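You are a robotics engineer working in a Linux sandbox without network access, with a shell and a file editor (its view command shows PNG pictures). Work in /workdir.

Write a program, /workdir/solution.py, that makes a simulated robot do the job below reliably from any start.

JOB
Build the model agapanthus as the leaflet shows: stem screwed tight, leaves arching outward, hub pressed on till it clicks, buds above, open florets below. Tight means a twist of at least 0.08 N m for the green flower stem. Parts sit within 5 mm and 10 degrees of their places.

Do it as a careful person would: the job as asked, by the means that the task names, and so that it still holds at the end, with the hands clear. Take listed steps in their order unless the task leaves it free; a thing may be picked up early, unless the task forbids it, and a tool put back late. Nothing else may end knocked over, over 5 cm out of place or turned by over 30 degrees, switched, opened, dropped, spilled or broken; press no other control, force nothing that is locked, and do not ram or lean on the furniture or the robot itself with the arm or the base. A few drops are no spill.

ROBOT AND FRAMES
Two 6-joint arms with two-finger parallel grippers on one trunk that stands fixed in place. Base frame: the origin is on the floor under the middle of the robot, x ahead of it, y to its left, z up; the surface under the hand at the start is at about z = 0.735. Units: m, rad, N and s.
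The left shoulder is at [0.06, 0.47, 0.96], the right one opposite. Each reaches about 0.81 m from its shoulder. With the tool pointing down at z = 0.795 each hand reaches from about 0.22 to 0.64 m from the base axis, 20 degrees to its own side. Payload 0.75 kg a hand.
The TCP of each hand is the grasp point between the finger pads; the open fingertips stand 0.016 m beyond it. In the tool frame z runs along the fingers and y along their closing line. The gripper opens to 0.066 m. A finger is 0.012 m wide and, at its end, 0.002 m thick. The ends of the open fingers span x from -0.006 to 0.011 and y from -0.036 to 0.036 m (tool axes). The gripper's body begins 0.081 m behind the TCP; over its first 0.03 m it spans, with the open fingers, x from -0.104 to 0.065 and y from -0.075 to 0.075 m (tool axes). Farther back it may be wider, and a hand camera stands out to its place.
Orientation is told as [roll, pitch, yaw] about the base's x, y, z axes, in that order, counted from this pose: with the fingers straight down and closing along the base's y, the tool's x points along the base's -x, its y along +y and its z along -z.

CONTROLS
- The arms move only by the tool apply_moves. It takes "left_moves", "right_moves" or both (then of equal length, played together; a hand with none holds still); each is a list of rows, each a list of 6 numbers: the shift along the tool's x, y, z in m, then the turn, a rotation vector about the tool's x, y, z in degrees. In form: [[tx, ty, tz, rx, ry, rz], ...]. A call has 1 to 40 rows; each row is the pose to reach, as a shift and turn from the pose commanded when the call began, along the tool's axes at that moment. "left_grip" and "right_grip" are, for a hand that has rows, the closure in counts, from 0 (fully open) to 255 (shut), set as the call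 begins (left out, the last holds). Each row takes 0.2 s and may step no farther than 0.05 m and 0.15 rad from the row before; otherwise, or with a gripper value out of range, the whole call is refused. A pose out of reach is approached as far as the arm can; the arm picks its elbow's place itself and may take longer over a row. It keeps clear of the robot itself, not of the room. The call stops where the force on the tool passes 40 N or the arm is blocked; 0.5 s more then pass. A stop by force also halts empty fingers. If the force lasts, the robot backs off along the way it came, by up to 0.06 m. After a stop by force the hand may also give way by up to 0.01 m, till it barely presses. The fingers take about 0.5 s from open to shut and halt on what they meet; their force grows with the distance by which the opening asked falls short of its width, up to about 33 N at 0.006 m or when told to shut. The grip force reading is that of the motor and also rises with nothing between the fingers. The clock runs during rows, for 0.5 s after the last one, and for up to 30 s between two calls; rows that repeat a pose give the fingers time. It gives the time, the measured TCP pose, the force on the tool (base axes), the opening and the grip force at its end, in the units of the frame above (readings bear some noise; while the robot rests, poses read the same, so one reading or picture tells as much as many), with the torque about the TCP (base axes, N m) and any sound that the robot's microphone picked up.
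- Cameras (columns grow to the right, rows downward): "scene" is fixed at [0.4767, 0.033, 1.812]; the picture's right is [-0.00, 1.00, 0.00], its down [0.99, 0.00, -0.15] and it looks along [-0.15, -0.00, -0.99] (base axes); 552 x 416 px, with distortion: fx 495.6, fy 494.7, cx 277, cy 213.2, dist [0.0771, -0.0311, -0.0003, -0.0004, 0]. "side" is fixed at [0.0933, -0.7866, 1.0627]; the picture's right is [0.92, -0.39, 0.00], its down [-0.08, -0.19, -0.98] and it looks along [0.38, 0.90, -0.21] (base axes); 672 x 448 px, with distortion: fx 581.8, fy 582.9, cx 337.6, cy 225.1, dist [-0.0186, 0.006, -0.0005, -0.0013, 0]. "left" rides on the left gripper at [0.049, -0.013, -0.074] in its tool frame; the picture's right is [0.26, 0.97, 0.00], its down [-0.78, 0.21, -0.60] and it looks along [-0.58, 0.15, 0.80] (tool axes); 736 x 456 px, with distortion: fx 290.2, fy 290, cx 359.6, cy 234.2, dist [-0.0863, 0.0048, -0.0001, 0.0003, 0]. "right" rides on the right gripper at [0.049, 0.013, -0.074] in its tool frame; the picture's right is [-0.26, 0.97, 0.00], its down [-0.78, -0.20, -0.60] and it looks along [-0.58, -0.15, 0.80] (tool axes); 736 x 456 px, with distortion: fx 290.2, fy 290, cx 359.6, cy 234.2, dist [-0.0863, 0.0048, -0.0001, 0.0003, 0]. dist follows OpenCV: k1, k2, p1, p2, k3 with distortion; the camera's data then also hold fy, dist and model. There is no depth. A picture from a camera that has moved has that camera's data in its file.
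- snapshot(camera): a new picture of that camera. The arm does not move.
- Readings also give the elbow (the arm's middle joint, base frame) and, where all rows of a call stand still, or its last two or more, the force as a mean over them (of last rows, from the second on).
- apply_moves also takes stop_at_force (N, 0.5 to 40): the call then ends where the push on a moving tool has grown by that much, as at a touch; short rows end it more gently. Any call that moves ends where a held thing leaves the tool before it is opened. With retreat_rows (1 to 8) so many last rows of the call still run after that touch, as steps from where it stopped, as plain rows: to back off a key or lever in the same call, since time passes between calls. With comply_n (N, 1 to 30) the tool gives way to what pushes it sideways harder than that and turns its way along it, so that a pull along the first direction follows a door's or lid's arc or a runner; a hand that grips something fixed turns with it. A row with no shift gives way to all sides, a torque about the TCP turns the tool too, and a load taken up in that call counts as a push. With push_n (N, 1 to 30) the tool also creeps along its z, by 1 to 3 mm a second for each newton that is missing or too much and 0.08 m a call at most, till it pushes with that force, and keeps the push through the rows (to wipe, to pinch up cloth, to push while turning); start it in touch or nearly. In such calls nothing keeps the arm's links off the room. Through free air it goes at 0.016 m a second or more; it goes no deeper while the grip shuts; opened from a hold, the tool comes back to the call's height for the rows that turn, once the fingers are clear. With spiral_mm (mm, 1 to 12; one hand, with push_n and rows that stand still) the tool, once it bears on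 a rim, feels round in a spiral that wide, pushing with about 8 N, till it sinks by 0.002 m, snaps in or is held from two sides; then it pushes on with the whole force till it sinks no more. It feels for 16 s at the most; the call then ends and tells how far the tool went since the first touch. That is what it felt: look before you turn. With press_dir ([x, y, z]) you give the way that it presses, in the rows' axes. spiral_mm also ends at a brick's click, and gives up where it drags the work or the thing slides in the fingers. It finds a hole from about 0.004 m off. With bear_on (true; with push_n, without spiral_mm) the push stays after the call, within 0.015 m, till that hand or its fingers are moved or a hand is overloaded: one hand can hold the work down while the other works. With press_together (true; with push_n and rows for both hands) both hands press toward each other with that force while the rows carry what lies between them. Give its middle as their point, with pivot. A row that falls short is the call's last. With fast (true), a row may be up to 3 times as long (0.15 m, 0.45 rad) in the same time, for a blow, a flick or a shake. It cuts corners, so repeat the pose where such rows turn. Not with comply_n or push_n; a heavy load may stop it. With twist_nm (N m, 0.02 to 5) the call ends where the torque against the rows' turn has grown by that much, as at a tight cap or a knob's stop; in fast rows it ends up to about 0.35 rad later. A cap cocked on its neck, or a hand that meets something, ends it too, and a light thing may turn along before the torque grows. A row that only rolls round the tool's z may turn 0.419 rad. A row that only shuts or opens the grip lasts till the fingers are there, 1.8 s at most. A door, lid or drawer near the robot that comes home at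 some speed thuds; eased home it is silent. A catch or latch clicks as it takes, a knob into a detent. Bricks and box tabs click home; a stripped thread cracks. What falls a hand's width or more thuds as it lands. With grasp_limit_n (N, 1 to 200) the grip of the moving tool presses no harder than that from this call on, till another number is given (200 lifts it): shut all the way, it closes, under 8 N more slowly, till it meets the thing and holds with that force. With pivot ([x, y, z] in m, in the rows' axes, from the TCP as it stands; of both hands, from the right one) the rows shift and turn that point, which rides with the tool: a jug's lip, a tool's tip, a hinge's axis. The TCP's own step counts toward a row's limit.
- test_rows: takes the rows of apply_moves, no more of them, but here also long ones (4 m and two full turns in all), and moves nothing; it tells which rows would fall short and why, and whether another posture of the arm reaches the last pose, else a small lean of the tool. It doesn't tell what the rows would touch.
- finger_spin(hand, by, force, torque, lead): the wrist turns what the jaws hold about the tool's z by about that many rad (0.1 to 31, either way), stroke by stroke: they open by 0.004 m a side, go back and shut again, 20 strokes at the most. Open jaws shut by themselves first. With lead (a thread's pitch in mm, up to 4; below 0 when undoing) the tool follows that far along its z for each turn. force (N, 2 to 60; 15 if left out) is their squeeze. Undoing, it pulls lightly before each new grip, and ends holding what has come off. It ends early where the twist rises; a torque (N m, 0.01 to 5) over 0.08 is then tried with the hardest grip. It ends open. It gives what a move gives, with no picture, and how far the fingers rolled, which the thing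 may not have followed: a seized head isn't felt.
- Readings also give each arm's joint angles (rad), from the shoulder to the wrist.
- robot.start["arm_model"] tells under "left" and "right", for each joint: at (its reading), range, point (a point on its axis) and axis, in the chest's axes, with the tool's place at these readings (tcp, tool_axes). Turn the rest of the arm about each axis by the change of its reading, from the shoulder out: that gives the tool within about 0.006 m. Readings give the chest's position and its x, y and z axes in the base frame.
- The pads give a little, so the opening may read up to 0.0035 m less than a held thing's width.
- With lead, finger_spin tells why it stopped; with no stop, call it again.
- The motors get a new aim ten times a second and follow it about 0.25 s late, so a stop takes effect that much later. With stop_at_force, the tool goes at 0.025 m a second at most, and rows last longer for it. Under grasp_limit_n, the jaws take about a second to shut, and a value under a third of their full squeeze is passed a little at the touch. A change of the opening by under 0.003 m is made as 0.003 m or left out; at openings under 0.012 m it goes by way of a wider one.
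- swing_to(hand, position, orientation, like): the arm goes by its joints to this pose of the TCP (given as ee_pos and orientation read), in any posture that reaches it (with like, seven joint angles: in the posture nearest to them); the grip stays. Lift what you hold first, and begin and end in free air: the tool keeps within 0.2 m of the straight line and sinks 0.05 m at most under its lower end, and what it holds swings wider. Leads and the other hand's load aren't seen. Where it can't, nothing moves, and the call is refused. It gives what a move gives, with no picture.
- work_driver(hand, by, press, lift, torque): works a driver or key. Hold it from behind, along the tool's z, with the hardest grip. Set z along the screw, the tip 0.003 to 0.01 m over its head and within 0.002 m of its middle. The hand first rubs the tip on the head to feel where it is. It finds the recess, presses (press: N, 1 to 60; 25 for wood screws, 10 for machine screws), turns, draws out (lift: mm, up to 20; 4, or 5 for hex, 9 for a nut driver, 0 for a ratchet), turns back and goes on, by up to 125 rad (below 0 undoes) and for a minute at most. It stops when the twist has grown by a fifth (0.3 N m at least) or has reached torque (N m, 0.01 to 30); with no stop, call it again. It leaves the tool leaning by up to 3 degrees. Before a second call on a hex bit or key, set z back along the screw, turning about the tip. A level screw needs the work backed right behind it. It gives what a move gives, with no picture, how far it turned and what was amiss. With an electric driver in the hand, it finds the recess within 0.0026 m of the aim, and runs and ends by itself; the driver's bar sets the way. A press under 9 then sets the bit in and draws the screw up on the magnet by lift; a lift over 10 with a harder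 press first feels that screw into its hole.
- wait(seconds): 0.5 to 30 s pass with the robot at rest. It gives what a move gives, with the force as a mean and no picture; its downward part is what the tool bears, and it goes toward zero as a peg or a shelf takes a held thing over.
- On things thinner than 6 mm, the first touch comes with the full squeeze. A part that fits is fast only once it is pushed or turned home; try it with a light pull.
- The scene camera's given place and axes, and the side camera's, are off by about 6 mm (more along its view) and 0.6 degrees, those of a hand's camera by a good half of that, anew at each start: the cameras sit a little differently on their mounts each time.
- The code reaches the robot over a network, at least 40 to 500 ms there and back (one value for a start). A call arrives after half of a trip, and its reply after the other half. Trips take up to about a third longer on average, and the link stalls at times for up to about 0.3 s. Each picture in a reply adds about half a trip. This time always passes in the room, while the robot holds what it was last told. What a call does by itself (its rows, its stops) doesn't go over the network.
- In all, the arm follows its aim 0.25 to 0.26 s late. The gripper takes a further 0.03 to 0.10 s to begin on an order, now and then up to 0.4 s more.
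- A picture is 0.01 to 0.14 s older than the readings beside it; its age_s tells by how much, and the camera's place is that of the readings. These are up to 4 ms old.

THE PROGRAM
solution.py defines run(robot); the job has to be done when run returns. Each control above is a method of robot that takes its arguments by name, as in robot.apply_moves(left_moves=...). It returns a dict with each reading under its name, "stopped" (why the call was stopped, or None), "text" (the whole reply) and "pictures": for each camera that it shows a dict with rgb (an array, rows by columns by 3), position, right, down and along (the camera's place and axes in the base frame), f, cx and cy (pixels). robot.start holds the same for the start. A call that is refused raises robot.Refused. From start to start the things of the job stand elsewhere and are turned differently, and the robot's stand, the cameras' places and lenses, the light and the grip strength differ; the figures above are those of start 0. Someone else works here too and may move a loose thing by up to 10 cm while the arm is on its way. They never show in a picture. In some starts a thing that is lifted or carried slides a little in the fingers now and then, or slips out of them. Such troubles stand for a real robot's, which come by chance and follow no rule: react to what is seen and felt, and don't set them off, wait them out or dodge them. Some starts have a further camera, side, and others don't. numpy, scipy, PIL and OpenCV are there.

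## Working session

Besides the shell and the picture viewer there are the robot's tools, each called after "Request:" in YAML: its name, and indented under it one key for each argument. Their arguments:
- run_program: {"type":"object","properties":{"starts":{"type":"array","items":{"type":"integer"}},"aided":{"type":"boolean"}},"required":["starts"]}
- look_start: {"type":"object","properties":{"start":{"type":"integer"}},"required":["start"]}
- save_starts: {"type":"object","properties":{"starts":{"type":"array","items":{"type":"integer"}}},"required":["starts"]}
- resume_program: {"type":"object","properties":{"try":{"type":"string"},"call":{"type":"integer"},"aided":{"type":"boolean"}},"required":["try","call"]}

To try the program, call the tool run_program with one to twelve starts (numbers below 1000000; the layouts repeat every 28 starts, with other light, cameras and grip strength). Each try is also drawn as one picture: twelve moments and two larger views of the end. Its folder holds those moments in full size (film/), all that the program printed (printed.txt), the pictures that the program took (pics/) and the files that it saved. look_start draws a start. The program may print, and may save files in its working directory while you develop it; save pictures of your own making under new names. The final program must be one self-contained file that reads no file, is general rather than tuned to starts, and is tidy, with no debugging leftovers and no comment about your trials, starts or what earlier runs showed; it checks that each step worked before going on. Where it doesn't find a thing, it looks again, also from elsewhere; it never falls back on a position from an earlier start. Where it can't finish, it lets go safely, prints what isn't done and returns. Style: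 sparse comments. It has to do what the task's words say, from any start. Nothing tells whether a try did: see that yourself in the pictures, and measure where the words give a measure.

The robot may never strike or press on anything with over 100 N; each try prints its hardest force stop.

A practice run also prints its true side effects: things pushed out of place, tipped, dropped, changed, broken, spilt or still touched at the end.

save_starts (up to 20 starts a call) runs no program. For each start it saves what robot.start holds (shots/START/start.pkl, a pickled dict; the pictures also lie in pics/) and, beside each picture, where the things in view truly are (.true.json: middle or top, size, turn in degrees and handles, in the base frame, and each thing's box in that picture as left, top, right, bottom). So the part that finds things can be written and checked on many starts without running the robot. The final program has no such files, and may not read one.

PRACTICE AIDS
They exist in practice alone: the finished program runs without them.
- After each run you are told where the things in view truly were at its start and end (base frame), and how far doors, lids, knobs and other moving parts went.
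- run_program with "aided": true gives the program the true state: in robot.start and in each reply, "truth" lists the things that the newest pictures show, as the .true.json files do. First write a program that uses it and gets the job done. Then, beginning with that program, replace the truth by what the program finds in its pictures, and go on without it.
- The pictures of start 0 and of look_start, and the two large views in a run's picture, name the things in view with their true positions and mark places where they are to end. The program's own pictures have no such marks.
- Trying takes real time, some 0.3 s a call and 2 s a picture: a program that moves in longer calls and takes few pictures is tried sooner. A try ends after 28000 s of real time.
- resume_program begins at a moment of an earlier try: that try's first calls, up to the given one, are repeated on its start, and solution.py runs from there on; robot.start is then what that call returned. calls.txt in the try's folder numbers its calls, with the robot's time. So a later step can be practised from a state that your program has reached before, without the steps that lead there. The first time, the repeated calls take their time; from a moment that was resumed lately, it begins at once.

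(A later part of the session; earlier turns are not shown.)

```bash
cd /workdir && cat src/30_views.py src/35_fit.py
```

```text
# ------------------------------------------------- pictures and calibration

class Station:
    """Where a camera stood: its expected pose and the small deviation that pictures have shown."""

    def __init__(self, spread, expected=None, calibration=None, q=None):
        self.spread = np.repeat(spread, 3)
        self.expected, self.calibration, self.q = expected, calibration, q
        self.deviation = np.zeros(6)
        self.refresh()

    def refresh(self):
        if self.calibration is not None:
            self.expected = self.calibration.camera(self.q)
        self.T = nudged(self.expected, self.deviation)

    @property
    def tool(self):
        return self.T @ inv(self.calibration.mount)


def ramp(x, low, high):
    return np.clip((x - low) / (high - low), 0, 1)


def tint(rgb, name):
    """How well colours fit a kind of material, from 0 to 1."""
    r, g, b = (rgb[..., k].astype(np.float32) for k in range(3))
    if name == 'green':
        return ramp((g - r) / (g + 12), 0.03, 0.16) * ramp((g - b) / (g + 12), 0.1, 0.3)
    if name == 'blue':
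        return ramp((b - g) / (b + 12), 0.1, 0.24) * ramp((b - r) / (b + 12), 0.06, 0.2)
    if name == 'wood':
        return ramp((r - b) / (r + 12), 0.22, 0.36) * ramp((r - g) / (r + 12), 0.0, 0.08)
    if name == 'edge':
        return np.tanh(8 * np.hypot(*np.gradient(np.log(r + g + b + 30))))
    high, low = np.maximum(np.maximum(r, g), b), np.minimum(np.minimum(r, g), b)
    grey = ramp((high - low) / (high + 25), 0.36, 0.24)
    return grey * ramp(high, 110, 60) if name == 'black' else grey


class View:
    def __init__(self, picture, name, stations, openings):
        self.name, self.stations, self.openings = name, stations, openings
        self.station = stations[name]
        self.rgb = np.ascontiguousarray(picture['rgb'], np.uint8)
        self.focal = np.array([picture['f'], picture.get('fy', picture['f'])], float)
        self.centre = np.array([picture['cx'], picture['cy']], float)
        self.dist = np.array(picture.get('dist', np.zeros(5)), float)
        self.size = np.array(self.rgb.shape[1::-1])
        self.limit = 1.03 * norm(self.normalised(grid((0, 1), (0, 1)) * self.size), axis=1).max()
        self.maps = {}

    @property
    def T(self):
        return self.station.T

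    def normalised(self, uv):
        K = np.array([[self.focal[0], 0, self.centre[0]], [0, self.focal[1], self.centre[1]], [0, 0, 1]])
        uv = np.asarray(uv, float).reshape(-1, 1, 2)
        return cv2.undistortPointsIter(uv, K, self.dist, None, None, (3, 30, 1e-6))[:, 0]

    def rays(self, uv):
        xy = self.normalised(uv)
        return unit(np.c_[xy, np.ones(len(xy))]) @ self.T[:3, :3].T

    def pixels(self, local):
        xy = local[..., :2] / np.maximum(local[..., 2:], 1e-3)
        r2 = np.minimum((xy * xy).sum(-1, keepdims=True), self.limit ** 2)
        k1, k2, p1, p2, k3 = self.dist
        slant = np.array([p2, p1])
        gain = 1 + r2 * (k1 + r2 * (k2 + r2 * k3)) + 2 * np.clip(xy, -2, 2) @ slant[:, None]
        return (xy * gain + r2 * slant) * self.focal + self.centre

    def project(self, X):
        return self.pixels((X - self.T[:3, 3]) @ self.T[:3, :3])

    def map(self, name):
        if name not in self.maps:
            self.maps[name] = (255 * tint(cv2.GaussianBlur(self.rgb, (3, 3), 0.6), name)).astype(np.uint8)
        return self.maps[name]

    def at(self, image, uv):
        """Values of an image at the pixels uv; 0 outside."""
        ij = np.rint(np.clip(uv, -1, self.size)).astype(int)
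        inside = ((ij >= 0) & (ij < self.size)).all(-1)
        ij *= inside[..., None]
        return image[ij[..., 1], ij[..., 0]] * inside

    def shade(self, clouds, margin=2):
        """A mask of the pixels that the convex hulls of the clouds of points cover."""
        mask = np.zeros(self.rgb.shape[:2], np.uint8)
        for cloud in clouds:
            local = carry(inv(self.T), cloud)
            uv = np.clip(self.pixels(local[local[:, 2] > 0.004]), -5000, 5000)
            if len(uv) > 2:
                cv2.fillConvexPoly(mask, cv2.convexHull(np.rint(uv).astype(np.int32)), 1)
        return cv2.dilate(mask, np.ones((2 * margin + 1,) * 2))

    @cached_property
    def robot(self):
        """The parts of the robot that may be in the way."""
        parts = []
        for hand in HANDS:
            station = self.stations[hand]
            meshes = arm_meshes(hand, station.q + station.calibration.zeros, station.tool, self.openings[hand])
            parts += [(mesh, station, inv(station.T) @ T) for mesh, T in meshes[:2 if hand == self.name else None]]
        return parts

    @cached_property
    def free(self):
        return 1 - self.shade([carry(station.T @ T, mesh.skin) for mesh, station, T in self.robot])


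class Rig:
    """The calibrations of both arms, and how well they are known."""

    def __init__(self, mounts):
        self.arms = {hand: Calibration(hand, mounts[hand]) for hand in HANDS}
        self.mean = np.zeros(36)
        self.certainty = np.diag(np.tile(Calibration.SPREAD, 2) ** -2.0)

    def step(self, stations, H, g, learn):
        """One Gauss-Newton step for normal equations over the stations' twists and further unknowns."""
        n = 6 * len(stations)
        G = np.c_[np.zeros((len(g), 36 * learn)), np.eye(len(g))]
        for k, hand in enumerate(HANDS if learn else ()):
            own = [i for i, s in enumerate(stations) if s.calibration is self.arms[hand]]
            if own:
                for i, slopes in zip(own, self.arms[hand].camera_slopes(np.array([stations[i].q for i in own]))):
                    G[6 * i:6 * i + 6, 18 * k:18 * k + 18] = slopes
        H, g = G.T @ H @ G, G.T @ g
        at = 36 * learn + np.arange(n)
        weights = np.concatenate([s.spread for s in stations]) ** -2.0
        H[at, at] += weights
        g[at] += weights * np.concatenate([s.deviation for s in stations])
        errors = np.concatenate([self.arms[hand].errors for hand in HANDS])
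        if learn:
            H[:36, :36] += self.certainty
            g[:36] += self.certainty @ (errors - self.mean)
        self.covariance = np.linalg.inv(H)
        change = -self.covariance @ g
        if learn:
            for hand, new in zip(HANDS, (errors + change[:36]).reshape(2, 18)):
                self.arms[hand].set(new)
        for station, more in zip(stations, change[at].reshape(-1, 6)):
            station.deviation = station.deviation + more
            station.refresh()
        return G @ change

    def keep(self):
        self.mean = np.concatenate([self.arms[hand].errors for hand in HANDS])
        self.certainty = np.linalg.inv(self.covariance[:36, :36])


class Landmarks:
    """Features matched between pictures of the room; adjusting to them calibrates the arms."""

    def __init__(self, views):
        self.views = views
        sift = cv2.SIFT_create(nfeatures=1500, contrastThreshold=0.015, enable_precise_upscale=True)
        spots, marks = [], []
        for view in views:
            grey = cv2.cvtColor(view.rgb, cv2.COLOR_RGB2GRAY)
            keys, mark = sift.detectAndCompute(grey, cv2.erode(view.free, np.ones((11, 11))))
            small = [i for i, key in enumerate(keys) if key.size < 12]
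            spots.append(view.normalised([keys[i].pt for i in small]) if small else np.zeros((0, 2)))
            marks.append(np.sqrt(mark[small] / mark[small].sum(1, keepdims=True)) if small else np.zeros((0, 128)))
        first = np.cumsum([0] + [len(s) for s in spots])
        self.xy = np.concatenate(spots)
        self.view = np.repeat(np.arange(len(views)), np.diff(first))
        pairs, planar = [np.zeros((0, 2), int)], [np.zeros(0, bool)]
        for i, j in itertools.combinations(range(len(views)), 2):
            if min(len(marks[i]), len(marks[j])) < 10:
                continue
            like = marks[i] @ marks[j].T
            best, top = like.argmax(1), np.partition(like, -2, axis=1)[:, -2:]
            a = np.nonzero((like.argmax(0)[best] == np.arange(len(best))) & (1 - top[:, 1] < 0.7 * (1 - top[:, 0])))[0]
            flat = np.zeros(len(a), bool)
            if len(a) >= 12:
                inliers = cv2.findHomography(spots[i][a], spots[j][best[a]], cv2.RANSAC, 0.004)[1]
                if inliers is not None and inliers.sum() >= 11:
                    flat = inliers[:, 0] > 0
            pairs.append(np.c_[first[i] + a, first[j] + best[a]])
            planar.append(flat)
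        self.pairs, self.planar = np.concatenate(pairs), np.concatenate(planar)

    def tracks(self, pairs, tolerance):
        """Chains matches that fit the present poses; returns their features, point numbers and points."""
        T = np.array([view.T for view in self.views])[self.view]
        eye, ray = T[:, :3, 3], unit(np.einsum('nij,nj->ni', T[:, :3, :3], np.c_[self.xy, np.ones(len(T))]))
        a, b = pairs.T
        a, b = pairs[np.abs(np.sum(np.cross(ray[a], ray[b]) * unit(eye[a] - eye[b]), 1)) < tolerance].T
        label = connected_components(sparse.coo_matrix((np.ones(len(a)), (a, b)), (len(T), len(T))), False)[1]
        seen = np.unique(np.r_[a, b])
        for slack in (8, 3, 1.5, 1.5):
            point = np.unique(label[seen], return_inverse=True)[1]
            across = np.eye(3) - ray[seen, :, None] * ray[seen, None, :]
            A, c = np.zeros((len(seen), 3, 3)) + 1e-9 * np.eye(3), np.zeros((len(seen), 3, 1))
            np.add.at(A, point, across)
            np.add.at(c, point, across @ eye[seen, :, None])
            X = np.linalg.solve(A, c)[..., 0]
            good = (np.linalg.eigvalsh(A)[point, 0] > 0.02) & (np.bincount(point)[point] >= 3)
            good &= angle(X[point] - eye[seen], ray[seen]) < slack * tolerance
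            seen, point = seen[good], point[good]
        kept, point = np.unique(point, return_inverse=True)
        return seen, point, X[kept]

    def adjust(self, rig):
        """Bundle adjustment; returns how many features fit in each view."""
        n, fitting = len(self.views), np.zeros(len(self.views), int)
        stations = [view.station for view in self.views]
        for pairs, tolerance, scales in ((self.pairs[self.planar], 0.3, (40, 20, 10, 5, 3, 2, 1, 1)),
                                         (self.pairs, 0.02, (3, 2, 1, 0.7)), (self.pairs, 0.006, (1, 0.6, 0.5, 0.5))):
            seen, point, X = self.tracks(pairs, tolerance)
            if len(X) < 20:
                break
            view = self.view[seen]
            focal = np.array([v.focal[0] for v in self.views])[view, None]
            for scale in scales:
                T = np.array([s.T for s in stations])[view]
                arm = X[point] - T[:, :3, 3]
                local = np.einsum('nji,nj->ni', T[:, :3, :3], arm)
                depth = np.maximum(local[:, 2:], 0.03)
                miss = (local[:, :2] / depth - self.xy[seen]) * focal
                B = np.concatenate([np.broadcast_to(np.eye(2), (len(T), 2, 2)), -(local[:, :2] / depth)[..., None]], 2)
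                weight = 2.5 / np.hypot(1, norm(miss, axis=1) / scale)[:, None, None]
                B = (focal / depth)[..., None] * B @ flipped(T[:, :3, :3]) * weight
                A, r = np.concatenate([B @ skew(arm), -B], 2), miss[..., None] * weight
                U, V = np.zeros((n, n, 6, 6)), np.zeros((len(X), 3, 3)) + 100 * np.eye(3)
                W, ga, gb = np.zeros((len(X), n, 6, 3)), np.zeros((n, 6, 1)), np.zeros((len(X), 3, 1))
                for total, where, part in ((U, (view, view), flipped(A) @ A), (V, point, flipped(B) @ B),
                                           (W, (point, view), flipped(A) @ B), (ga, view, flipped(A) @ r),
                                           (gb, point, flipped(B) @ r)):
                    np.add.at(total, where, part)
                W, V = W.reshape(len(X), 6 * n, 3), np.linalg.inv(V)
                H = U.transpose(0, 2, 1, 3).reshape(6 * n, 6 * n) - np.tensordot(W @ V, W, ((0, 2), (0, 2)))
                change = rig.step(stations, H, ga.ravel() - (W @ V @ gb).sum(0)[:, 0], True)
                X = X - (V @ (gb + flipped(W) @ change[:, None]))[..., 0]
            fitting = np.bincount(view[norm(miss, axis=1) < 1], minlength=n)
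            self.points = X
        return fitting


# ------------------------------------------------- fitting shapes to edges

def hidden(eye, X, blockers):
    """Which points X lie behind one of the (mesh, pose) pairs as seen from the eye."""
    covered = np.zeros(len(X), bool)
    for mesh, T in blockers:
        rays, origin = (X - eye) @ T[:3, :3], carry(inv(T), eye)
        middle, length = mesh.middle - origin, norm(rays, axis=1)
        nearest = rays * np.clip(rays @ middle / length ** 2, 0, 1)[:, None]
        test = np.nonzero(~covered & (norm(nearest - middle, axis=1) < mesh.radius))[0]
        if not len(test):
            continue
        corners = mesh.triangles - origin
        planes = np.cross(corners, np.roll(corners, -1, 1))
        volume = np.sum(planes[:, 0] * corners[:, 2], 1)
        planes, volume = planes[volume < 0].astype(np.float32), volume[volume < 0].astype(np.float32)
        short = (rays[test] * (1 - 0.001 / length[test, None])).astype(np.float32)
        a, b, c = (short @ planes[:, k].T for k in range(3))
        covered[test] = ((a <= 0) & (b <= 0) & (c <= 0) & (a + b + c < volume)).any(1)
    return covered


class Outline:
    """Samples on the edges of a thing that a view should show, and the edges found across them."""

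    def __init__(self, thing, view, blockers, reach, creases):
        self.thing, self.view = thing, view
        mesh, T = thing.mesh, thing.seen_in(view)
        eye = carry(inv(T), view.T[:3, 3])
        facing = np.sum(mesh.normals * (eye - mesh.ends[:, :1]), 2) > 0
        rim = facing[:, 0] != facing[:, 1]
        edge = np.nonzero(rim | (mesh.sharp & facing[:, 0] & creases))[0]
        length = angle(mesh.ends[edge, 0] - eye, mesh.ends[edge, 1] - eye) * view.focal[0] + 1e-9
        total = np.cumsum(length)
        marks = np.arange(0.5, length.sum(), max(2.5, length.sum() / 700))
        k = np.searchsorted(total, marks)
        edge, share = edge[k], ((total[k] - marks) / length[k])[:, None]
        X = mesh.ends[edge, 0] * share + mesh.ends[edge, 1] * (1 - share)
        along = unit(mesh.ends[edge, 1] - mesh.ends[edge, 0])
        out = unit(np.cross(along, X - eye))
        out *= np.where(np.sum(out * mesh.normals[edge].sum(1), 1) < 0, -1, 1)[:, None]
        uv = view.project(carry(T, X))
        across = unit(view.project(carry(T, X + 1e-4 * along)) - uv)[:, ::-1] * [1, -1]
        across *= np.where(np.sum(across * (view.project(carry(T, X + 1e-4 * out)) - uv), 1) < 0, -1, 1)[:, None]
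        keep = np.nonzero(((uv > 4) & (uv < view.size - 5)).all(1))[0]
        keep = keep[~hidden(view.T[:3, 3], carry(T, (X + 1.5e-4 * out)[keep]), blockers)]
        self.X, self.uv, self.across = X[keep], uv[keep], across[keep]
        self.tones, self.rim = mesh.tones[edge[keep]], rim[edge[keep]]
        beside = self.X + 2.0 * out[keep] * norm(self.X - eye, axis=1, keepdims=True) / view.focal[0]
        self.border = self.rim & ~hidden(view.T[:3, 3], carry(T, eye + 4 * (beside - eye)), [(mesh, T)])
        self.weight = self.offset = self.strength = self.filled = np.zeros(len(keep))
        if len(keep) >= 4:
            self.search(reach)

    def search(self, reach):
        steps = np.arange(-reach - 3, reach + 4)
        line = self.uv[:, None] + steps[:, None] * self.across[:, None]
        aside = 0.8 * self.across[:, None, ::-1] * [1, -1]
        image = self.view.rgb.astype(np.float32)
        colour = sum(cv2.remap(image, (line + k * aside).astype(np.float32), None, cv2.INTER_CUBIC,
                               borderMode=cv2.BORDER_REPLICATE) for k in (-1, 0, 1)) / 3
        change = colour[:, 2:] - colour[:, :-2]
        slope = norm(change, axis=2)
        before, here, after = slope[:, 1:-3], slope[:, 2:-2], slope[:, 3:-1]
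        peak = (here > before) & (here >= after)
        place = steps[3:-3] + np.where(peak, 0.5 * (before - after) / np.minimum(before - 2 * here + after, -1e-6), 0)
        like = np.zeros(colour.shape[:2])
        for tone in set(self.tones):
            like[self.tones == tone] = 1.0 if tone == 'hole' else tint(colour[self.tones == tone], tone)
        inner, outer = np.maximum(like[:, 1:-5], like[:, 2:-4]), np.minimum(like[:, 5:-1], like[:, 6:])
        vivid = (self.border & np.isin(self.tones, ('green', 'blue', 'wood', 'black')))[:, None]
        contrast = here / (0.12 * colour[:, 3:-3].mean(2) + 7)
        score = peak * ramp(contrast, 0.3, 2.0) ** 0.7 * inner * (1 - 0.7 * vivid * outer)
        dark = np.isin(self.tones, ('hole', 'black')) & self.rim
        score[dark] *= change[dark, 2:-2].sum(2) > 0
        shifts = grid(*[np.arange(-reach, reach + 1)] * 2) if reach > 3 else np.zeros((1, 2))
        shifts = shifts[norm(shifts, axis=1) <= reach]
        soft = ndimage.grey_dilation(score, structure=np.array([[-0.3, 0, -0.3]]))
        sure = np.where(self.border | dark, 1.0, 0.4)
        rows = np.arange(len(score))
        votes = sure @ soft[rows[:, None], np.rint(self.across @ shifts.T).astype(int) + reach]
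        common = self.across @ shifts[np.argmax(votes * (1 - 0.15 * norm(shifts, axis=1) / reach))]
        best = np.argmax(score / (1 + ((place - common[:, None]) / (0.8 + 0.25 * reach)) ** 2), 1)
        self.offset, self.strength = place[rows, best], score[rows, best]
        self.weight = self.strength * sure
        self.filled = inner[:, reach]

    def misses(self):
        X = carry(self.thing.seen_in(self.view), self.X)
        return X, np.sum((self.view.project(X) - self.uv) * self.across, 1) - self.offset

    def tally(self):
        """How many samples of the outer contour lie on an edge, and how many there are."""
        counted = self.border | (self.tones == 'hole') & self.rim
        return np.sum(counted & (self.strength > 0.12) & (np.abs(self.misses()[1]) < 1.3)), counted.sum()


def fit(rig, spreads, views, others, reaches=(10, 5, 3, 2), learn=False):
    """Moves things, and slightly the cameras, till their outlines lie on the pictures' edges.

    `spreads` maps each thing to how far it may be from its present pose. Returns each thing's outlines.
    """
    things = list(spreads)
    holders = [thing.holder for thing in things if thing.holder]
    stations = list(dict.fromkeys(view.stations[name] for view in views for name in [view.name] + holders))
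    column = {item: 6 * k + np.arange(6) for k, item in enumerate(stations + things)}
    before = {thing: thing.T for thing in things}
    for reach in reaches:
        outlines = []
        for view in views:
            blockers = [(t.mesh, t.seen_in(view)) for t in dict.fromkeys(things + list(others))]
            blockers += [(mesh, station.T @ T) for mesh, station, T in view.robot]
            outlines += [Outline(thing, view, blockers, reach, reach <= 3) for thing in things]
        for scale in (0.6, 0.35, 0.25):
            H, g = np.zeros((6 * len(column),) * 2), np.zeros(6 * len(column))
            for line in outlines:
                view, thing = line.view, line.thing
                X, miss = line.misses()
                uv = view.project(X)
                pull = np.stack([np.sum((view.project(X + 1e-5 * e) - uv) * line.across, 1) for e in np.eye(3)], 1) / 1e-5

                def about(T, R=np.eye(3)):
                    return np.c_[np.cross(X - T[:3, 3], pull) @ R, pull @ R]

                J, at = [-about(view.T), about(thing.seen_in(view))], [column[view.station], column[thing]]
                if thing.holder:
                    hand = view.stations[thing.holder]
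                    J[1:] = about(thing.seen_in(view), hand.tool[:3, :3]), about(hand.T)
                    at.append(column[hand])
                J, at = np.concatenate(J, 1), np.concatenate(at)
                weight = line.weight / (1 + (miss / (0.2 + scale * reach)) ** 2) ** 1.5
                np.add.at(H, np.ix_(at, at), J.T @ (J * weight[:, None]))
                np.add.at(g, at, J.T @ (miss * weight))
            for thing in things:
                at, weight = column[thing], np.asarray(spreads[thing], float) ** -2
                H[at, at] += weight
                g[at] += weight * twist_to(before[thing], thing.T)
                if thing.kind.round:
                    H[np.ix_(at[:3], at[:3])] += 1e6 * np.outer(thing.T[:3, 2], thing.T[:3, 2])
            change = rig.step(stations, H, g, learn)
            for thing in things:
                thing.T = nudged(thing.T, change[column[thing]])
                thing.doubt = rig.covariance[np.ix_(*[column[thing] + 36 * learn] * 2)]
    return {thing: [line for line in outlines if line.thing is thing] for thing in things}


def agreement(outlines):
    found, expected = np.sum([line.tally() for line in outlines], 0)
    return found / (expected + 6)
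```

```bash
cd /workdir && cat src/37_find.py src/40_plan.py src/50_motion.py src/55_survey.py
```

```text
# ----------------------------------------------------------- finding things

STANDING = np.array([2e-4, 2e-4, 0.2, 0.01, 0.01, 1e-4])
LOOSE = np.array([0.2, 0.2, 0.2, 0.01, 0.01, 0.005])
CELL = 0.0025
FIELD = np.arange(0.14, 0.86, CELL), np.arange(-0.62, 0.72, CELL)


def fit_mount(rig, view):
    """Ties a hand's camera to the fingertips that it sees."""
    arm, opening = rig.arms[view.name], view.openings[view.name]
    bodies = [finger(*rings, tone=tone, side=side, opening=opening)
              for side in (1, -1) for rings, tone in (((TIP, KNUCKLE), 'black'), (FINGER_ROOT, None))]
    fingers = Thing(Kind('fingers', *bodies), np.eye(4), view.name)
    view.robot = []
    lines = fit(rig, {fingers: np.repeat([0.005, 0.004], 3)}, [view], [], (36, 20, 10, 5, 4, 4))
    if agreement(lines[fingers]) < 0.7:
        return False
    arm.given_mount = inv(fingers.T) @ arm.mount
    arm.set(np.zeros(18))
    at = 18 * HANDS.index(view.name) + np.arange(12, 18)
    at_tips = np.c_[skew(arm.mount[:3, 3]), np.eye(3)] / 0.0004
    rig.certainty[np.ix_(at, at)] += at_tips.T @ at_tips
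    return True


def best_views(views, X, count, blockers=()):
    """The views that show the points X best, from different sides."""
    def worth(view):
        seen = view.at(view.free, view.project(X)) * ~hidden(view.T[:3, 3], X, blockers)
        return seen.mean() ** 2 * view.focal[0] / norm(view.T[:3, 3] - X.mean(0))

    worths, chosen = np.array([worth(view) for view in views]), []
    sides = np.array([view.T[:3, 3] for view in views]) - X.mean(0)
    while len(chosen) < count and worths.max() > 15:
        chosen.append(worths.argmax())
        worths *= np.minimum(angle(sides, sides[chosen[-1]]) / 0.4, 1) ** 0.5
    return [views[k] for k in chosen]


def outposts(thing):
    skin = thing.mesh.skin
    return carry(thing.T, skin[::len(skin) // 40])


def settle(rig, thing, views, known, spread=LOOSE, reaches=(6, 3, 2)):
    """Fits a thing to its best views; returns how well it agrees with them."""
    views = best_views(views, outposts(thing), 4, [(t.mesh, t.T) for t in known if t is not thing and not t.holder])
    return agreement(fit(rig, {thing: spread}, views, known, reaches)[thing]) if views else 0.0


def find_bench(points):
    """The pose of the table with its leaflet, from the landmarks on the leaflet."""
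    x, y, z = points[(points[:, 2] > TABLE + 0.03) & (points[:, 2] < TABLE + 0.3) & (np.abs(points[:, 0] - 0.65) < 0.25)].T
    if len(x) < 30:
        return None
    foot = x - (z - TABLE) * np.tan(LEAN)
    slants = foot - np.linspace(-0.3, 0.3, 31)[:, None] * y
    on = np.abs(slants - np.median(slants, 1, keepdims=True)) < 0.005
    on = on[on.sum(1).argmax()]
    line, middle = np.polyfit(y[on], foot[on], 1), np.percentile(y[on], [1, 99]).mean()
    return Thing(BENCH, pose(axis_rot(2, -np.arctan(line[0])), [np.polyval(line, middle), middle, TABLE]))


def overhead(views, tone, height):
    """The mean of the views' maps of a tone, laid on a level plane."""
    X = grid(*FIELD, (height,)).astype(np.float32)
    total, count = 0, 0.3
    for view in views:
        uv = view.project(X).astype(np.float32).reshape(len(FIELD[0]), -1, 2)
        seen = cv2.remap(view.free, uv, None, cv2.INTER_NEAREST)
        total, count = total + seen * (cv2.remap(view.map(tone), uv, None, cv2.INTER_LINEAR) / 255), count + seen
    return (total / count).astype(np.float32)


def footprint(kind):
    """What the plinth's edges, or a board's wood, look like from above."""
    span = np.arange(-1, 1.001, 1 / np.ceil((kind.mesh.radius + 0.02) / CELL))
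    cells = grid(span, span) * (len(span) - 1) / 2 * CELL
    if kind is PLINTH:
        near, far = np.sort(np.abs(cells), 1).T
        lines = 3.0 * ((np.abs(far - 0.032) < CELL) & (near < 0.009)) + (np.abs(far - 0.05) < CELL / 2)
        blank = (lines == 0) & (far < 0.047) & (far > 0.014)
        pattern = lines / lines.sum() - blank / blank.sum()
    else:
        off = cKDTree(kind.mesh.skin[:, :2]).query(cells)[0]
        pattern = 2.5 * (off < 0.004) - 1.5 * (off < 0.02)
    return pattern.reshape(len(span), -1).astype(np.float32)


def find_stand(rig, kind, views, known):
    """Looks for the plinth, the rack or the board."""
    plan = overhead(views, *(('edge', TABLE + 0.0394) if kind is PLINTH else ('wood', TABLE + 0.018)))
    for stand in known:
        if stand.kind in (BOARD, RACK) and kind is not PLINTH:
            cells = (carry(stand.T, 1.05 * stand.mesh.skin)[:, :2] - [FIELD[0][0], FIELD[1][0]]) / CELL
            cv2.fillConvexPoly(plan, cv2.convexHull(cells[:, ::-1].astype(np.int32)), 0)
    pattern, guesses = footprint(kind), []
    for degrees in range(0, 90 if kind is PLINTH else 180, 4):
        match = cv2.filter2D(plan, -1, ndimage.rotate(pattern, degrees, reshape=False, order=1), borderType=cv2.BORDER_CONSTANT)
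        i, j = np.unravel_index(match.argmax(), match.shape)
        guesses.append((match[i, j], pose(axis_rot(2, np.radians(degrees)), [FIELD[0][i], FIELD[1][j], TABLE])))
    T = max(guesses, key=lambda guess: guess[0])[1]
    things = [Thing(kind, T @ spin(k * np.pi / 2)) for k in range(4 if kind is RACK else 1)]
    scores = [settle(rig, thing, views, known, STANDING, (12, 6, 3)) for thing in things]
    return things[np.argmax(scores)] if max(scores) > 0.5 else None


class Colours:
    """What the views show of green and blue, apart from the things that are known."""

    def __init__(self, views, known):
        self.views, self.known, self.open = views, known, {}
        for view, tone in itertools.product(views, ('green', 'blue')):
            clouds = [carry(thing.seen_in(view), skin) for thing in known
                      for k, (skin, body) in enumerate(zip(thing.mesh.skins, thing.mesh.bodies))
                      if (k > 0 if thing.kind is BENCH else tone in thing.mesh.probes and (body[2] or 'blue') == tone)]
            self.open[view, tone] = view.free & (1 - view.shade(clouds, 1))

    def share(self, tone, X, views, blur=0):
        """For each point, how much of the tone the views show there."""
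        total, count = 0, 0.6
        for view in views:
            uv = view.project(X)
            seen = view.at(self.open[view, tone], uv)
            image = cv2.dilate(view.map(tone), np.ones((2 * blur + 1,) * 2))
            total, count = total + seen * (view.at(image, uv) / 255), count + seen
        return total / count

    def likeness(self, kind, T, views, blur=0):
        shares = [self.share(tone, carry(T, probes), views, blur) for tone, probes in kind.mesh.probes.items()]
        return np.mean([(share ** 2).mean(-1) for share in shares], 0) ** 0.5

    def seeds(self, tone):
        """Points in the room where unexplained patches of a tone meet."""
        points = [np.zeros((0, 3))]
        for view in self.views:
            _, _, stats, centres = cv2.connectedComponentsWithStats((view.map(tone) > 128) & self.open[view, tone])
            large = [k for k in 1 + np.argsort(-stats[1:, 4])[:12] if stats[k, 4] > 12]
            for ray in view.rays(centres[large]) if large else ():
                lengths = (TABLE + np.arange(0.004, 0.3, 0.004) - view.T[2, 3]) / ray[2]
                points.append(view.T[:3, 3] + lengths[lengths > 0.05, None] * ray)
        points = np.concatenate(points)
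        points = points[np.all([(points[:, k] > FIELD[k][0]) & (points[:, k] < FIELD[k][-1]) for k in (0, 1)], 0)]
        share = self.share(tone, points, self.views, 2) - 0.5 * (points[:, 2] - TABLE)
        while len(points) and share.max() > 0.35:
            seed = points[share.argmax()]
            yield seed
            share[norm(points - seed, axis=1) < 0.022] = 0

    def pose_at(self, kind, seed, tone, rng):
        """The pose around a seed in which a part covers most of its colours."""
        around = seed + grid(*[(-0.015, 0, 0.015)] * 2, (0.003,))
        views = best_views(self.views, around, 5, [(t.mesh, t.T) for t in self.known if not t.holder])
        R = np.r_[Rotation.random(700, rng).as_matrix(), rng.choice(kind.rests, 500)[:, :3, :3], np.tile(np.eye(3), (200, 1, 1))]
        R = axis_rot(2, rng.uniform(0, 2 * np.pi, len(R))) @ R
        anchors = rng.choice(kind.mesh.probes[tone], (2, len(R))).mean(0)
        T = pose(R, seed - (R @ anchors[..., None])[..., 0])
        for size, keep in ((1, 60), (0.8, 30), (0.6, 20), (0.4, 10), (0.25, 6), (0.15, 4), (0, 1)) if views else ():
            sunk = np.maximum(TABLE - 0.004 - carry(T, kind.mesh.probes['green'])[..., 2].min(1), 0)
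            T = T[np.argsort(15 * sunk - self.likeness(kind, T, views, int(size > 0.7)))[:keep]]
            change = size * rng.normal(size=(480 // keep, keep, 6)) * np.repeat([0.25, 0.004], 3)
            change[0] = 0
            T = (T @ pose(rot(change[..., :3].reshape(-1, 3)).reshape(-1, keep, 3, 3), change[..., 3:] + kind.centre)
                 @ shift(-kind.centre)).reshape(-1, 4, 4)
        return T[0]


def find_part(rig, kind, views, known, rng):
    """Looks for a part that is not among the known things, wherever and however it lies."""
    colours, tone = Colours(views, known), list(kind.mesh.probes)[-1]
    for seed in itertools.islice(colours.seeds(tone), 5):
        T = colours.pose_at(kind, seed, tone, rng)
        things = [Thing(kind, T)]
        if kind is HUB:
            foot = carry(T, kind.centre) - kind.centre
            things += [Thing(kind, shift(foot) @ spin(np.radians(turn))) for turn in (0, 18, 36, 54)]
        scores = []
        for thing in things:
            scores.append(settle(rig, thing, views, known))
            if scores[-1] > 0.8:
                break
        if max(scores) > 0.6:
            return things[np.argmax(scores)]
    return None


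def find_at(rig, kind, places, views, known):
    """The parts that stand at some of the given places."""
    colours, found = Colours(views, known), []
    for T in places[colours.likeness(kind, places, views, 1) > 0.5]:
        thing = Thing(kind, T)
        if settle(rig, thing, views, known, [0.05, 0.05, 0.05, 0.002, 0.002, 0.001], (4, 2)) > 0.6:
            found.append(thing)
    return found


# ---------------------------------------------------- clearance and routes

STAND = Mesh(block(-100, 195, -620, 620, 760, 840), *[block(-40, 150, y - 85, y + 85, 840, 985) for y in (-470, 470)], grain=0.015)
LEVERS = np.array([0.6, 0.6, 0.45, 0.2, 0.22, 0.12])
HORIZON = 0.03


class Failure(Exception):
    """A step didn't work out."""


def comfort(q, stretch):
    """How far postures are from the arm's limits: positive if usable, 1 if well inside."""
    limits = np.minimum(q - Q_LOW, Q_HIGH - q).min(-1)
    return np.min([(limits - 0.1) / 0.25, (0.595 - stretch) / 0.03, (stretch - 0.22) / 0.05,
                   (q[..., 4] - 0.25) / 0.3, (1.85 - q[..., 4]) / 0.1, np.ones_like(stretch)], 0)


def distance(a, b):
    return norm((a - b) * LEVERS, axis=-1)


class Room:
    """Clouds of points that an arm has to keep clear of."""

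    def __init__(self, clouds, floor=TABLE):
        self.tree = cKDTree(np.concatenate([STAND.skin, *clouds]), 32, balanced_tree=False)
        self.floor = floor

    def gaps(self, centres, radii):
        gaps = np.minimum(centres[..., 2] - self.floor - radii, HORIZON)
        for group in (radii <= 0.016, radii > 0.016):
            if group.any():
                near = self.tree.query(centres[..., group, :], distance_upper_bound=HORIZON + radii[group].max())[0]
                gaps[..., group] = np.minimum(gaps[..., group], near - radii[group])
        return gaps

    def clearance(self, T, balls):
        return self.gaps(carry(T, balls[:, :3]), balls[:, 3]).min(-1)

    def arm_clearance(self, calibration, q, balls):
        tool, elbow, wrist = chain(calibration.hand, q + calibration.zeros)
        forearm = wrist[..., None, :] + np.linspace(0, 0.8, 6)[:, None] * (elbow - wrist)[..., None, :]
        return np.minimum(self.clearance(calibration.base @ tool, balls), self.gaps(forearm, np.full(6, 0.042)).min(-1))

    def route(self, calibration, start, goal, balls, rng):
        """Joint angles, closely spaced, along a free way from start to goal, and the clearance at each."""
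        ends = np.array([start, goal])
        at_ends = self.arm_clearance(calibration, ends, balls)
        tools = calibration.tool(ends)

        def spare(q):
            gaps = self.arm_clearance(calibration, q, balls)
            away = norm(calibration.tool(q)[:, None, :3, 3] - tools[:, :3, 3], axis=2)
            return gaps, gaps - np.minimum((at_ends - 0.003 + 0.15 * away).min(1), 0.018)

        def leg(a, b):
            return np.linspace(a, b, 2 + int(np.abs((b - a) * LEVERS).sum() / 0.012))[1:]

        nodes, checked = ends, {}
        for count in (0, 60, 200, 400):
            share = rng.choice([0, 0, 1, 1, 0.25, 0.5, 0.5, 0.75], (count, 1))
            near = start + share * (goal - start) + rng.normal(size=(count, 6)) * count * 2e-4 / LEVERS * rng.random((count, 1))
            T = calibration.tool(near) @ shift(-0.12 * rng.random((count, 1)) * EZ)
            q, stretch = calibration.joints(shift(rng.random((count, 3)) * [-0.08, 0, 0.25]) @ T)
            q = np.r_[q[stretch < 0.6], near - rng.random((count, 1)) * [0, 0.6, 0, 0, 0, 0]]
            q = q[((q > Q_LOW + 0.05) & (q < Q_HIGH - 0.05)).all(1) & (q[:, 4] > 0.2) & (q[:, 4] < 1.85) & (q[:, 2] > 0.5)]
            nodes = np.r_[nodes, q[spare(q)[1] > 0]]
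            costs = distance(nodes[:, None], nodes) + 0.05
            for _ in range(1 + count // 2):
                for (a, b), gaps in checked.items():
                    if gaps is None:
                        costs[a, b] = costs[b, a] = 0
                before = dijkstra(costs, indices=1, return_predecessors=True)[1]
                if before[0] < 0:
                    break
                way = [0]
                while way[-1] != 1:
                    way.append(before[way[-1]])
                legs = list(itertools.pairwise(way))
                for a, b in legs:
                    if (a, b) not in checked:
                        gaps, margin = spare(leg(nodes[a], nodes[b]))
                        checked[a, b] = gaps if margin.min() >= 0 else None
                if all(checked[pair] is not None for pair in legs):
                    return (np.concatenate([leg(nodes[a], nodes[b]) for a, b in legs]),
                            np.concatenate([checked[pair] for pair in legs]))
        raise Failure('no free way for the %s arm' % calibration.hand)


def viewpoints(calibration, targets, distances, rng, count=1500, lowest=0.15):
    """Postures that show one of the targets in the free part of the hand's picture, and their cameras' poses."""
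    height, turn = rng.uniform(lowest, 1, count), rng.uniform(0, 2 * np.pi, count)
    back = np.c_[np.sqrt(1 - height[:, None] ** 2) * np.c_[np.cos(turn), np.sin(turn)], height]
    eye = rng.choice(np.atleast_2d(targets), count) + rng.uniform(*distances, (count, 1)) * back
    sight = np.c_[rng.uniform(-0.3, 0.3, count), rng.uniform(-0.45, -0.25, count), np.ones(count)]
    camera = pose(frame(-back, rng.normal(size=(count, 3))) @ flipped(frame(sight, EX)), eye)
    q, stretch = calibration.joints(camera @ inv(calibration.mount))
    usable = comfort(q, stretch) > 0
    return q[usable], camera[usable]


# ------------------------------------------------------------------ motion

OPEN = 0.0659
STIFFNESS = np.array([45.0, 40, 100, 78, 37, 10])


class Arm:
    """One arm. Its joints sag and stick, so what it is told (its aim) is kept apart from where it is (q)."""
    SAG = np.array([0, 0.044, 0.028, 0.09, 0.065, 0])

    def __init__(self, body, hand):
        self.body, self.hand, self.calibration = body, hand, body.rig.arms[hand]
        self.q = self.aim = self.opening = self.force = self.load = None
        self.aim_known = False
        self.bias, self.stickiness = np.zeros(6), np.array([1.7, 18, 2.5, 2, 2, 3]) / 1000
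        self.correction = np.eye(4)

    @property
    def tool(self):
        return self.correction @ self.calibration.tool(self.q)

    def joints(self, T):
        return self.calibration.joints(inv(self.correction) @ T)

    def balls(self, opening=None):
        balls = hand_balls(self.opening if opening is None else opening)
        return balls if self.load is None else np.r_[balls, load_balls(self.load.kind, self.load.T)]

    def lag(self, q, way):
        """How far beyond their aim the joints come to rest after turning in the directions `way`."""
        tool, elbow, wrist = chain(self.hand, q[..., None, :] + 1e-5 * np.eye(7, 6))
        height = 0.35 * elbow[..., 2] + 0.55 * wrist[..., 2] + 0.45 * tool[..., 2, 3]
        return self.bias + self.SAG * (height[..., 6:] - height[..., :6]) / 1e-5 - self.stickiness * way

    def lose_aim(self, way=0):
        self.aim, self.aim_known = self.q - self.lag(self.q, way), False

    def send(self, aims, **options):
        """Runs through joint aims, with further rows where they lie too far apart."""
        aims = np.r_[[self.aim], aims]
        while True:
            poses = fk(self.hand, aims)
            steps = twist_to(poses[:-1], poses[1:])
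            long = np.nonzero((norm(steps[:, :3], axis=1) > 0.148) | (norm(steps[:, 3:], axis=1) > 0.049))[0]
            if not len(long):
                break
            aims = np.insert(aims, long + 1, (aims[long] + aims[long + 1]) / 2, 0)
        for first in range(1, len(aims), 40):
            rows = twist_to(np.eye(4), inv(poses[first - 1]) @ poses[first:first + 40])
            options[self.hand + '_moves'] = np.c_[rows[:, 3:], np.degrees(rows[:, :3])].tolist()
            reply = self.body.call('apply_moves', **options)
            self.aim = aims[first:first + 40][-1]
            trouble = reply['stopped'] or next((reply[key] for key in reply if 'out of reach' in key), None)
            if trouble:
                self.lose_aim()
                raise Failure('the %s arm stopped: %s' % (self.hand, trouble))

    def regain_aim(self):
        T = fk(self.hand, self.aim)
        self.body.call('swing_to', hand=self.hand, position=T[:3, 3].tolist(), like=np.insert(self.aim, 2, 0).tolist(),
                       orientation=Rotation.from_matrix(T[:3, :3] @ DOWN).as_euler('xyz').tolist())
        self.aim_known = True

    def travel(self, goal, room):
        """Goes to the joint angles `goal` by a free way, the more slowly the closer things are."""
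        path, gaps = room.route(self.calibration, self.q, goal, self.balls(), self.body.rng)
        poses = fk(self.hand, np.r_[[self.q], path])
        steps = twist_to(poses[:-1], poses[1:])
        pace = np.clip(gaps / HORIZON, 0.25, 1) ** 1.3
        rows = np.r_[0, np.cumsum(np.maximum(norm(steps[:, :3], axis=1) / 0.13, norm(steps[:, 3:], axis=1) / 0.04) / pace)]
        marks = np.linspace(0, rows[-1], 2 + int(rows[-1]))
        marks = np.r_[marks[:-1], marks[-1] - marks[1] * np.array([0.4, 0.1, 0])]
        path = np.stack([np.interp(marks, rows, joint) for joint in np.r_[[self.q], path].T], 1)
        aims = path[1:] - self.lag(path[1:], np.tanh(np.diff(path, axis=0) / np.diff(marks)[:, None].clip(1e-6) / 0.002))
        if not self.aim_known:
            freest = np.interp(marks[1:], rows[1:], gaps).argmax()
            self.send(aims[:freest + 1])
            self.regain_aim()
            aims = aims[freest:]
        self.send(np.r_[aims, aims[-1:], [goal - self.lag(goal, 0)]])
        self.correction = np.eye(4)

    def step(self, goal, stride=0.006, learn=True):
        """Moves the tool straight to a pose nearby, and learns from where it gets."""
        twist = twist_to(self.tool, goal)
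        count = 1 + int(max(norm(twist[3:]), 0.12 * norm(twist[:3])) / stride)
        path = self.q + wrap(self.joints(nudged(self.tool, np.linspace(0, 1, count + 1)[:, None] * twist))[0] - self.q)
        way = np.clip(np.diff(path, axis=0) * count / 0.001, -1, 1)
        self.send(path[1:] - self.lag(path[1:], way))
        if learn:
            miss = np.clip(self.q - path[-1], -0.008, 0.008)
            self.bias = np.clip(self.bias + 0.5 * miss, -0.02, 0.02)
            self.stickiness[1] = np.clip(self.stickiness[1] - 0.3 * miss[1] * way[-1, 1], 0.008, 0.03)

    def reach(self, goal, tolerance=0.001, point=PAD, tries=8):
        """Steps till a point of the tool is where the pose `goal` puts it; returns how far off it stays."""
        for _ in range(tries):
            turned = norm(twist_to(self.tool, goal)[:3]) < 0.02
            miss = carry(goal, point) - carry(self.tool, point)
            if turned and norm(miss) < tolerance:
                break
            self.step(shift(miss) @ self.tool if turned else goal)
        return norm(carry(goal, point) - carry(self.tool, point))

    def grip(self, opening, **options):
        counts = int(np.clip(round(255 * (1 - opening / OPEN)), 0, 255))
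        self.send([self.aim], **{self.hand + '_grip': counts}, **options)


class Body:
    """The robot: its arms, its cameras and its microphone."""

    def __init__(self, robot):
        self.robot, self.rng = robot, np.random.default_rng(0)
        pictures = robot.start['pictures']
        self.mounts = {hand: inv(read_pose(robot.start, hand)) @ given_pose(pictures[hand]) for hand in HANDS}
        self.rig = Rig(self.mounts)
        self.arms = {hand: Arm(self, hand) for hand in HANDS}
        self.fixed = {name: Station((0.012, 0.008), given_pose(pictures[name])) for name in pictures if name not in HANDS}
        self.sounds = []
        self.read(robot.start)
        for arm in self.arms.values():
            arm.lose_aim()

    def read(self, reply):
        for hand, arm in self.arms.items():
            arm.q, arm.opening = read_joints(reply, hand), reply[hand + '_opening']
            arm.force = np.array(reply[hand + '_force'])
        self.sounds += [str(value) for key, value in reply.items() if 'sound' in key or 'hear' in key]

    def call(self, control, **arguments):
        try:
            reply = getattr(self.robot, control)(**arguments)
        except self.robot.Refused as refusal:
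            raise Failure('%s was refused: %s' % (control, refusal)) from None
        if 'left_ee_pos' in reply:
            self.read(reply)
        return reply

    def look(self, *cameras):
        pictures = {name: self.call('snapshot', camera=name)['pictures'][name] for name in cameras}
        stations = dict(self.fixed)
        for hand, arm in self.arms.items():
            if hand in pictures:
                arm.q = sharpened(hand, arm.q, given_pose(pictures[hand]) @ inv(self.mounts[hand]))
            stations[hand] = Station((0.0015, 0.0005), calibration=arm.calibration, q=arm.q)
        openings = {hand: arm.opening for hand, arm in self.arms.items()}
        return [View(picture, name, stations, openings) for name, picture in pictures.items()]


# ------------------------------------------------------------------ survey

KIT = {BOARD: 1, RACK: 1, PLINTH: 1, STEM: 1, LEAF: 4, BUD: 6, HUB: 1, FLORET: 5}
HOMES = {STEM: (RACK, RACK_PEGS), LEAF: (RACK, RACK_SLOTS), BUD: (BOARD, BOARD_HOLES)}
PARKED = np.array([-0.15, -0.35, 1.75, 0, 1.35, 0])


class Workplace:
    """What is known about the things on the table, and the looking that keeps it up to date."""

    def __init__(self, body):
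        self.body, self.rig, self.arms, self.rng = body, body.rig, body.arms, body.rng
        self.things = []

    def all(self, kind):
        return [thing for thing in self.things if thing.kind is kind]

    def one(self, kind):
        if not self.all(kind):
            raise Failure('the %s was not found' % kind.name)
        return self.all(kind)[0]

    def missing(self):
        return [kind for kind, count in KIT.items() if len(self.all(kind)) < count]

    def room(self, arm=None, without=(), more=()):
        """The obstacles; for an arm, with the other arm among them. What is still unknown is given a wide berth."""
        clouds = [carry(thing.T, thing.mesh.skin) for thing in self.things if not thing.holder and thing not in without]
        if arm is not None:
            other = self.arms[OTHER[arm.hand]]
            meshes = arm_meshes(other.hand, other.q + other.calibration.zeros, other.tool, other.opening)
            meshes += [(other.load.mesh, other.tool @ other.load.T)] if other.load else []
            clouds += [carry(T, mesh.skin) for mesh, T in meshes]
        if not self.all(BENCH):
            clouds.append(grid((0.58,), np.arange(-0.7, 0.7, 0.015), np.arange(TABLE, 1.6, 0.015)))
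        return Room(clouds + list(more), TABLE if self.all(PLINTH) and self.all(RACK) else TABLE + 0.17)

    def park(self, arm):
        if distance(arm.q, PARKED) > 0.03:
            arm.travel(PARKED, self.room(arm))

    def tour(self, arm, targets, distances, count, lowest):
        """Pictures of the targets from postures that differ widely."""
        room = self.room(arm)
        q, _ = viewpoints(arm.calibration, targets, distances, self.rng, 4000, lowest)
        q = q[(np.abs(q[:, 3]) < 1.7) & (np.abs(q[:, 5]) < 2.3)][:300]
        q = q[room.arm_clearance(arm.calibration, q, arm.balls()) >= HORIZON - 1e-3]
        stops, views = list(q[spread_out(q * [3, 3, 3, 1, 2, 0.7], count)]) if len(q) else [], []
        while stops:
            try:
                arm.travel(stops.pop(np.argmin(distance(np.array(stops), arm.q))), room)
            except Failure:
                continue
            views += self.body.look(arm.hand)
        return views

    def calibrate(self):
        """Learns the arms' errors from pictures of the leaflet and the table; returns those pictures."""
        views, untied = [], set(HANDS)
        for arm in self.arms.values():
            self.park(arm)
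        for _ in range(3):
            for hand, arm in self.arms.items():
                views += self.tour(arm, [0.62, 0.05, TABLE + 0.1], (0.24, 0.45), 8, 0.3)
                if hand in untied and fit_mount(self.rig, self.body.look(hand)[0]):
                    untied.remove(hand)
                for x, y in ((0.45, 0.08), (0.6, 0.38), (0.33, 0.33)):
                    views += self.peek(arm, [x, 0.07 - SIDE[hand] * y, TABLE], (0.28, 0.36), 0.8)
                self.park(arm)
            for view in views:
                vars(view).pop('free', None)
                for station in view.stations.values():
                    station.refresh()
            landmarks = Landmarks(views)
            fitting = landmarks.adjust(self.rig)
            if all(sum(n >= 25 for n, view in zip(fitting, views) if view.name == hand) >= 6 for hand in HANDS):
                bench = find_bench(landmarks.points)
                if bench and not untied:
                    self.rig.keep()
                    self.things.append(bench)
                    return views
        raise Failure('the arms could not be calibrated')

    def peek(self, arm, target, distances, lowest):
        """A picture of the target from a posture near the present one; none if it can't be had."""
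        room = self.room(arm)
        q, _ = viewpoints(arm.calibration, target, distances, self.rng, 400, lowest)
        q = q[np.argsort(distance(q, arm.q))[:60]]
        for goal in q[room.arm_clearance(arm.calibration, q, arm.balls()) > 0.025][:2]:
            try:
                arm.travel(goal, room)
                return self.body.look(arm.hand)
            except Failure:
                continue
        return []

    def search(self, views):
        """Adds whatever is missing and shows in the views."""
        for kind in self.missing():
            if kind in (BOARD, RACK, PLINTH):
                self.things += filter(None, [find_stand(self.rig, kind, views, self.things)])
            elif kind in HOMES:
                for stand in self.all(HOMES[kind][0]):
                    found = find_at(self.rig, kind, stand.T @ HOMES[kind][1], views, self.things)
                    self.things += found[:KIT[kind] - len(self.all(kind))]
        for kind in (FLORET, BUD, HUB, STEM, LEAF):
            while kind in self.missing() and (part := find_part(self.rig, kind, views, self.things, self.rng)):
                self.things.append(part)

    def survey(self):
        views = self.calibrate() + self.body.look(*self.body.fixed)
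        bench = self.one(BENCH)
        fit(self.rig, {bench: STANDING * [1, 1, 0.05, 0.3, 3, 1]}, views[::-2], [], (24, 12, 6, 4))
        self.search(views)
        stands = [bench] + self.all(BOARD) + self.all(RACK) + self.all(PLINTH)
        fit(self.rig, dict.fromkeys(stands, STANDING), views, self.things, (4, 2), learn=True)
        self.rig.keep()
        for thing in self.things:
            if thing not in stands:
                settle(self.rig, thing, views, self.things, reaches=(4, 2))
```

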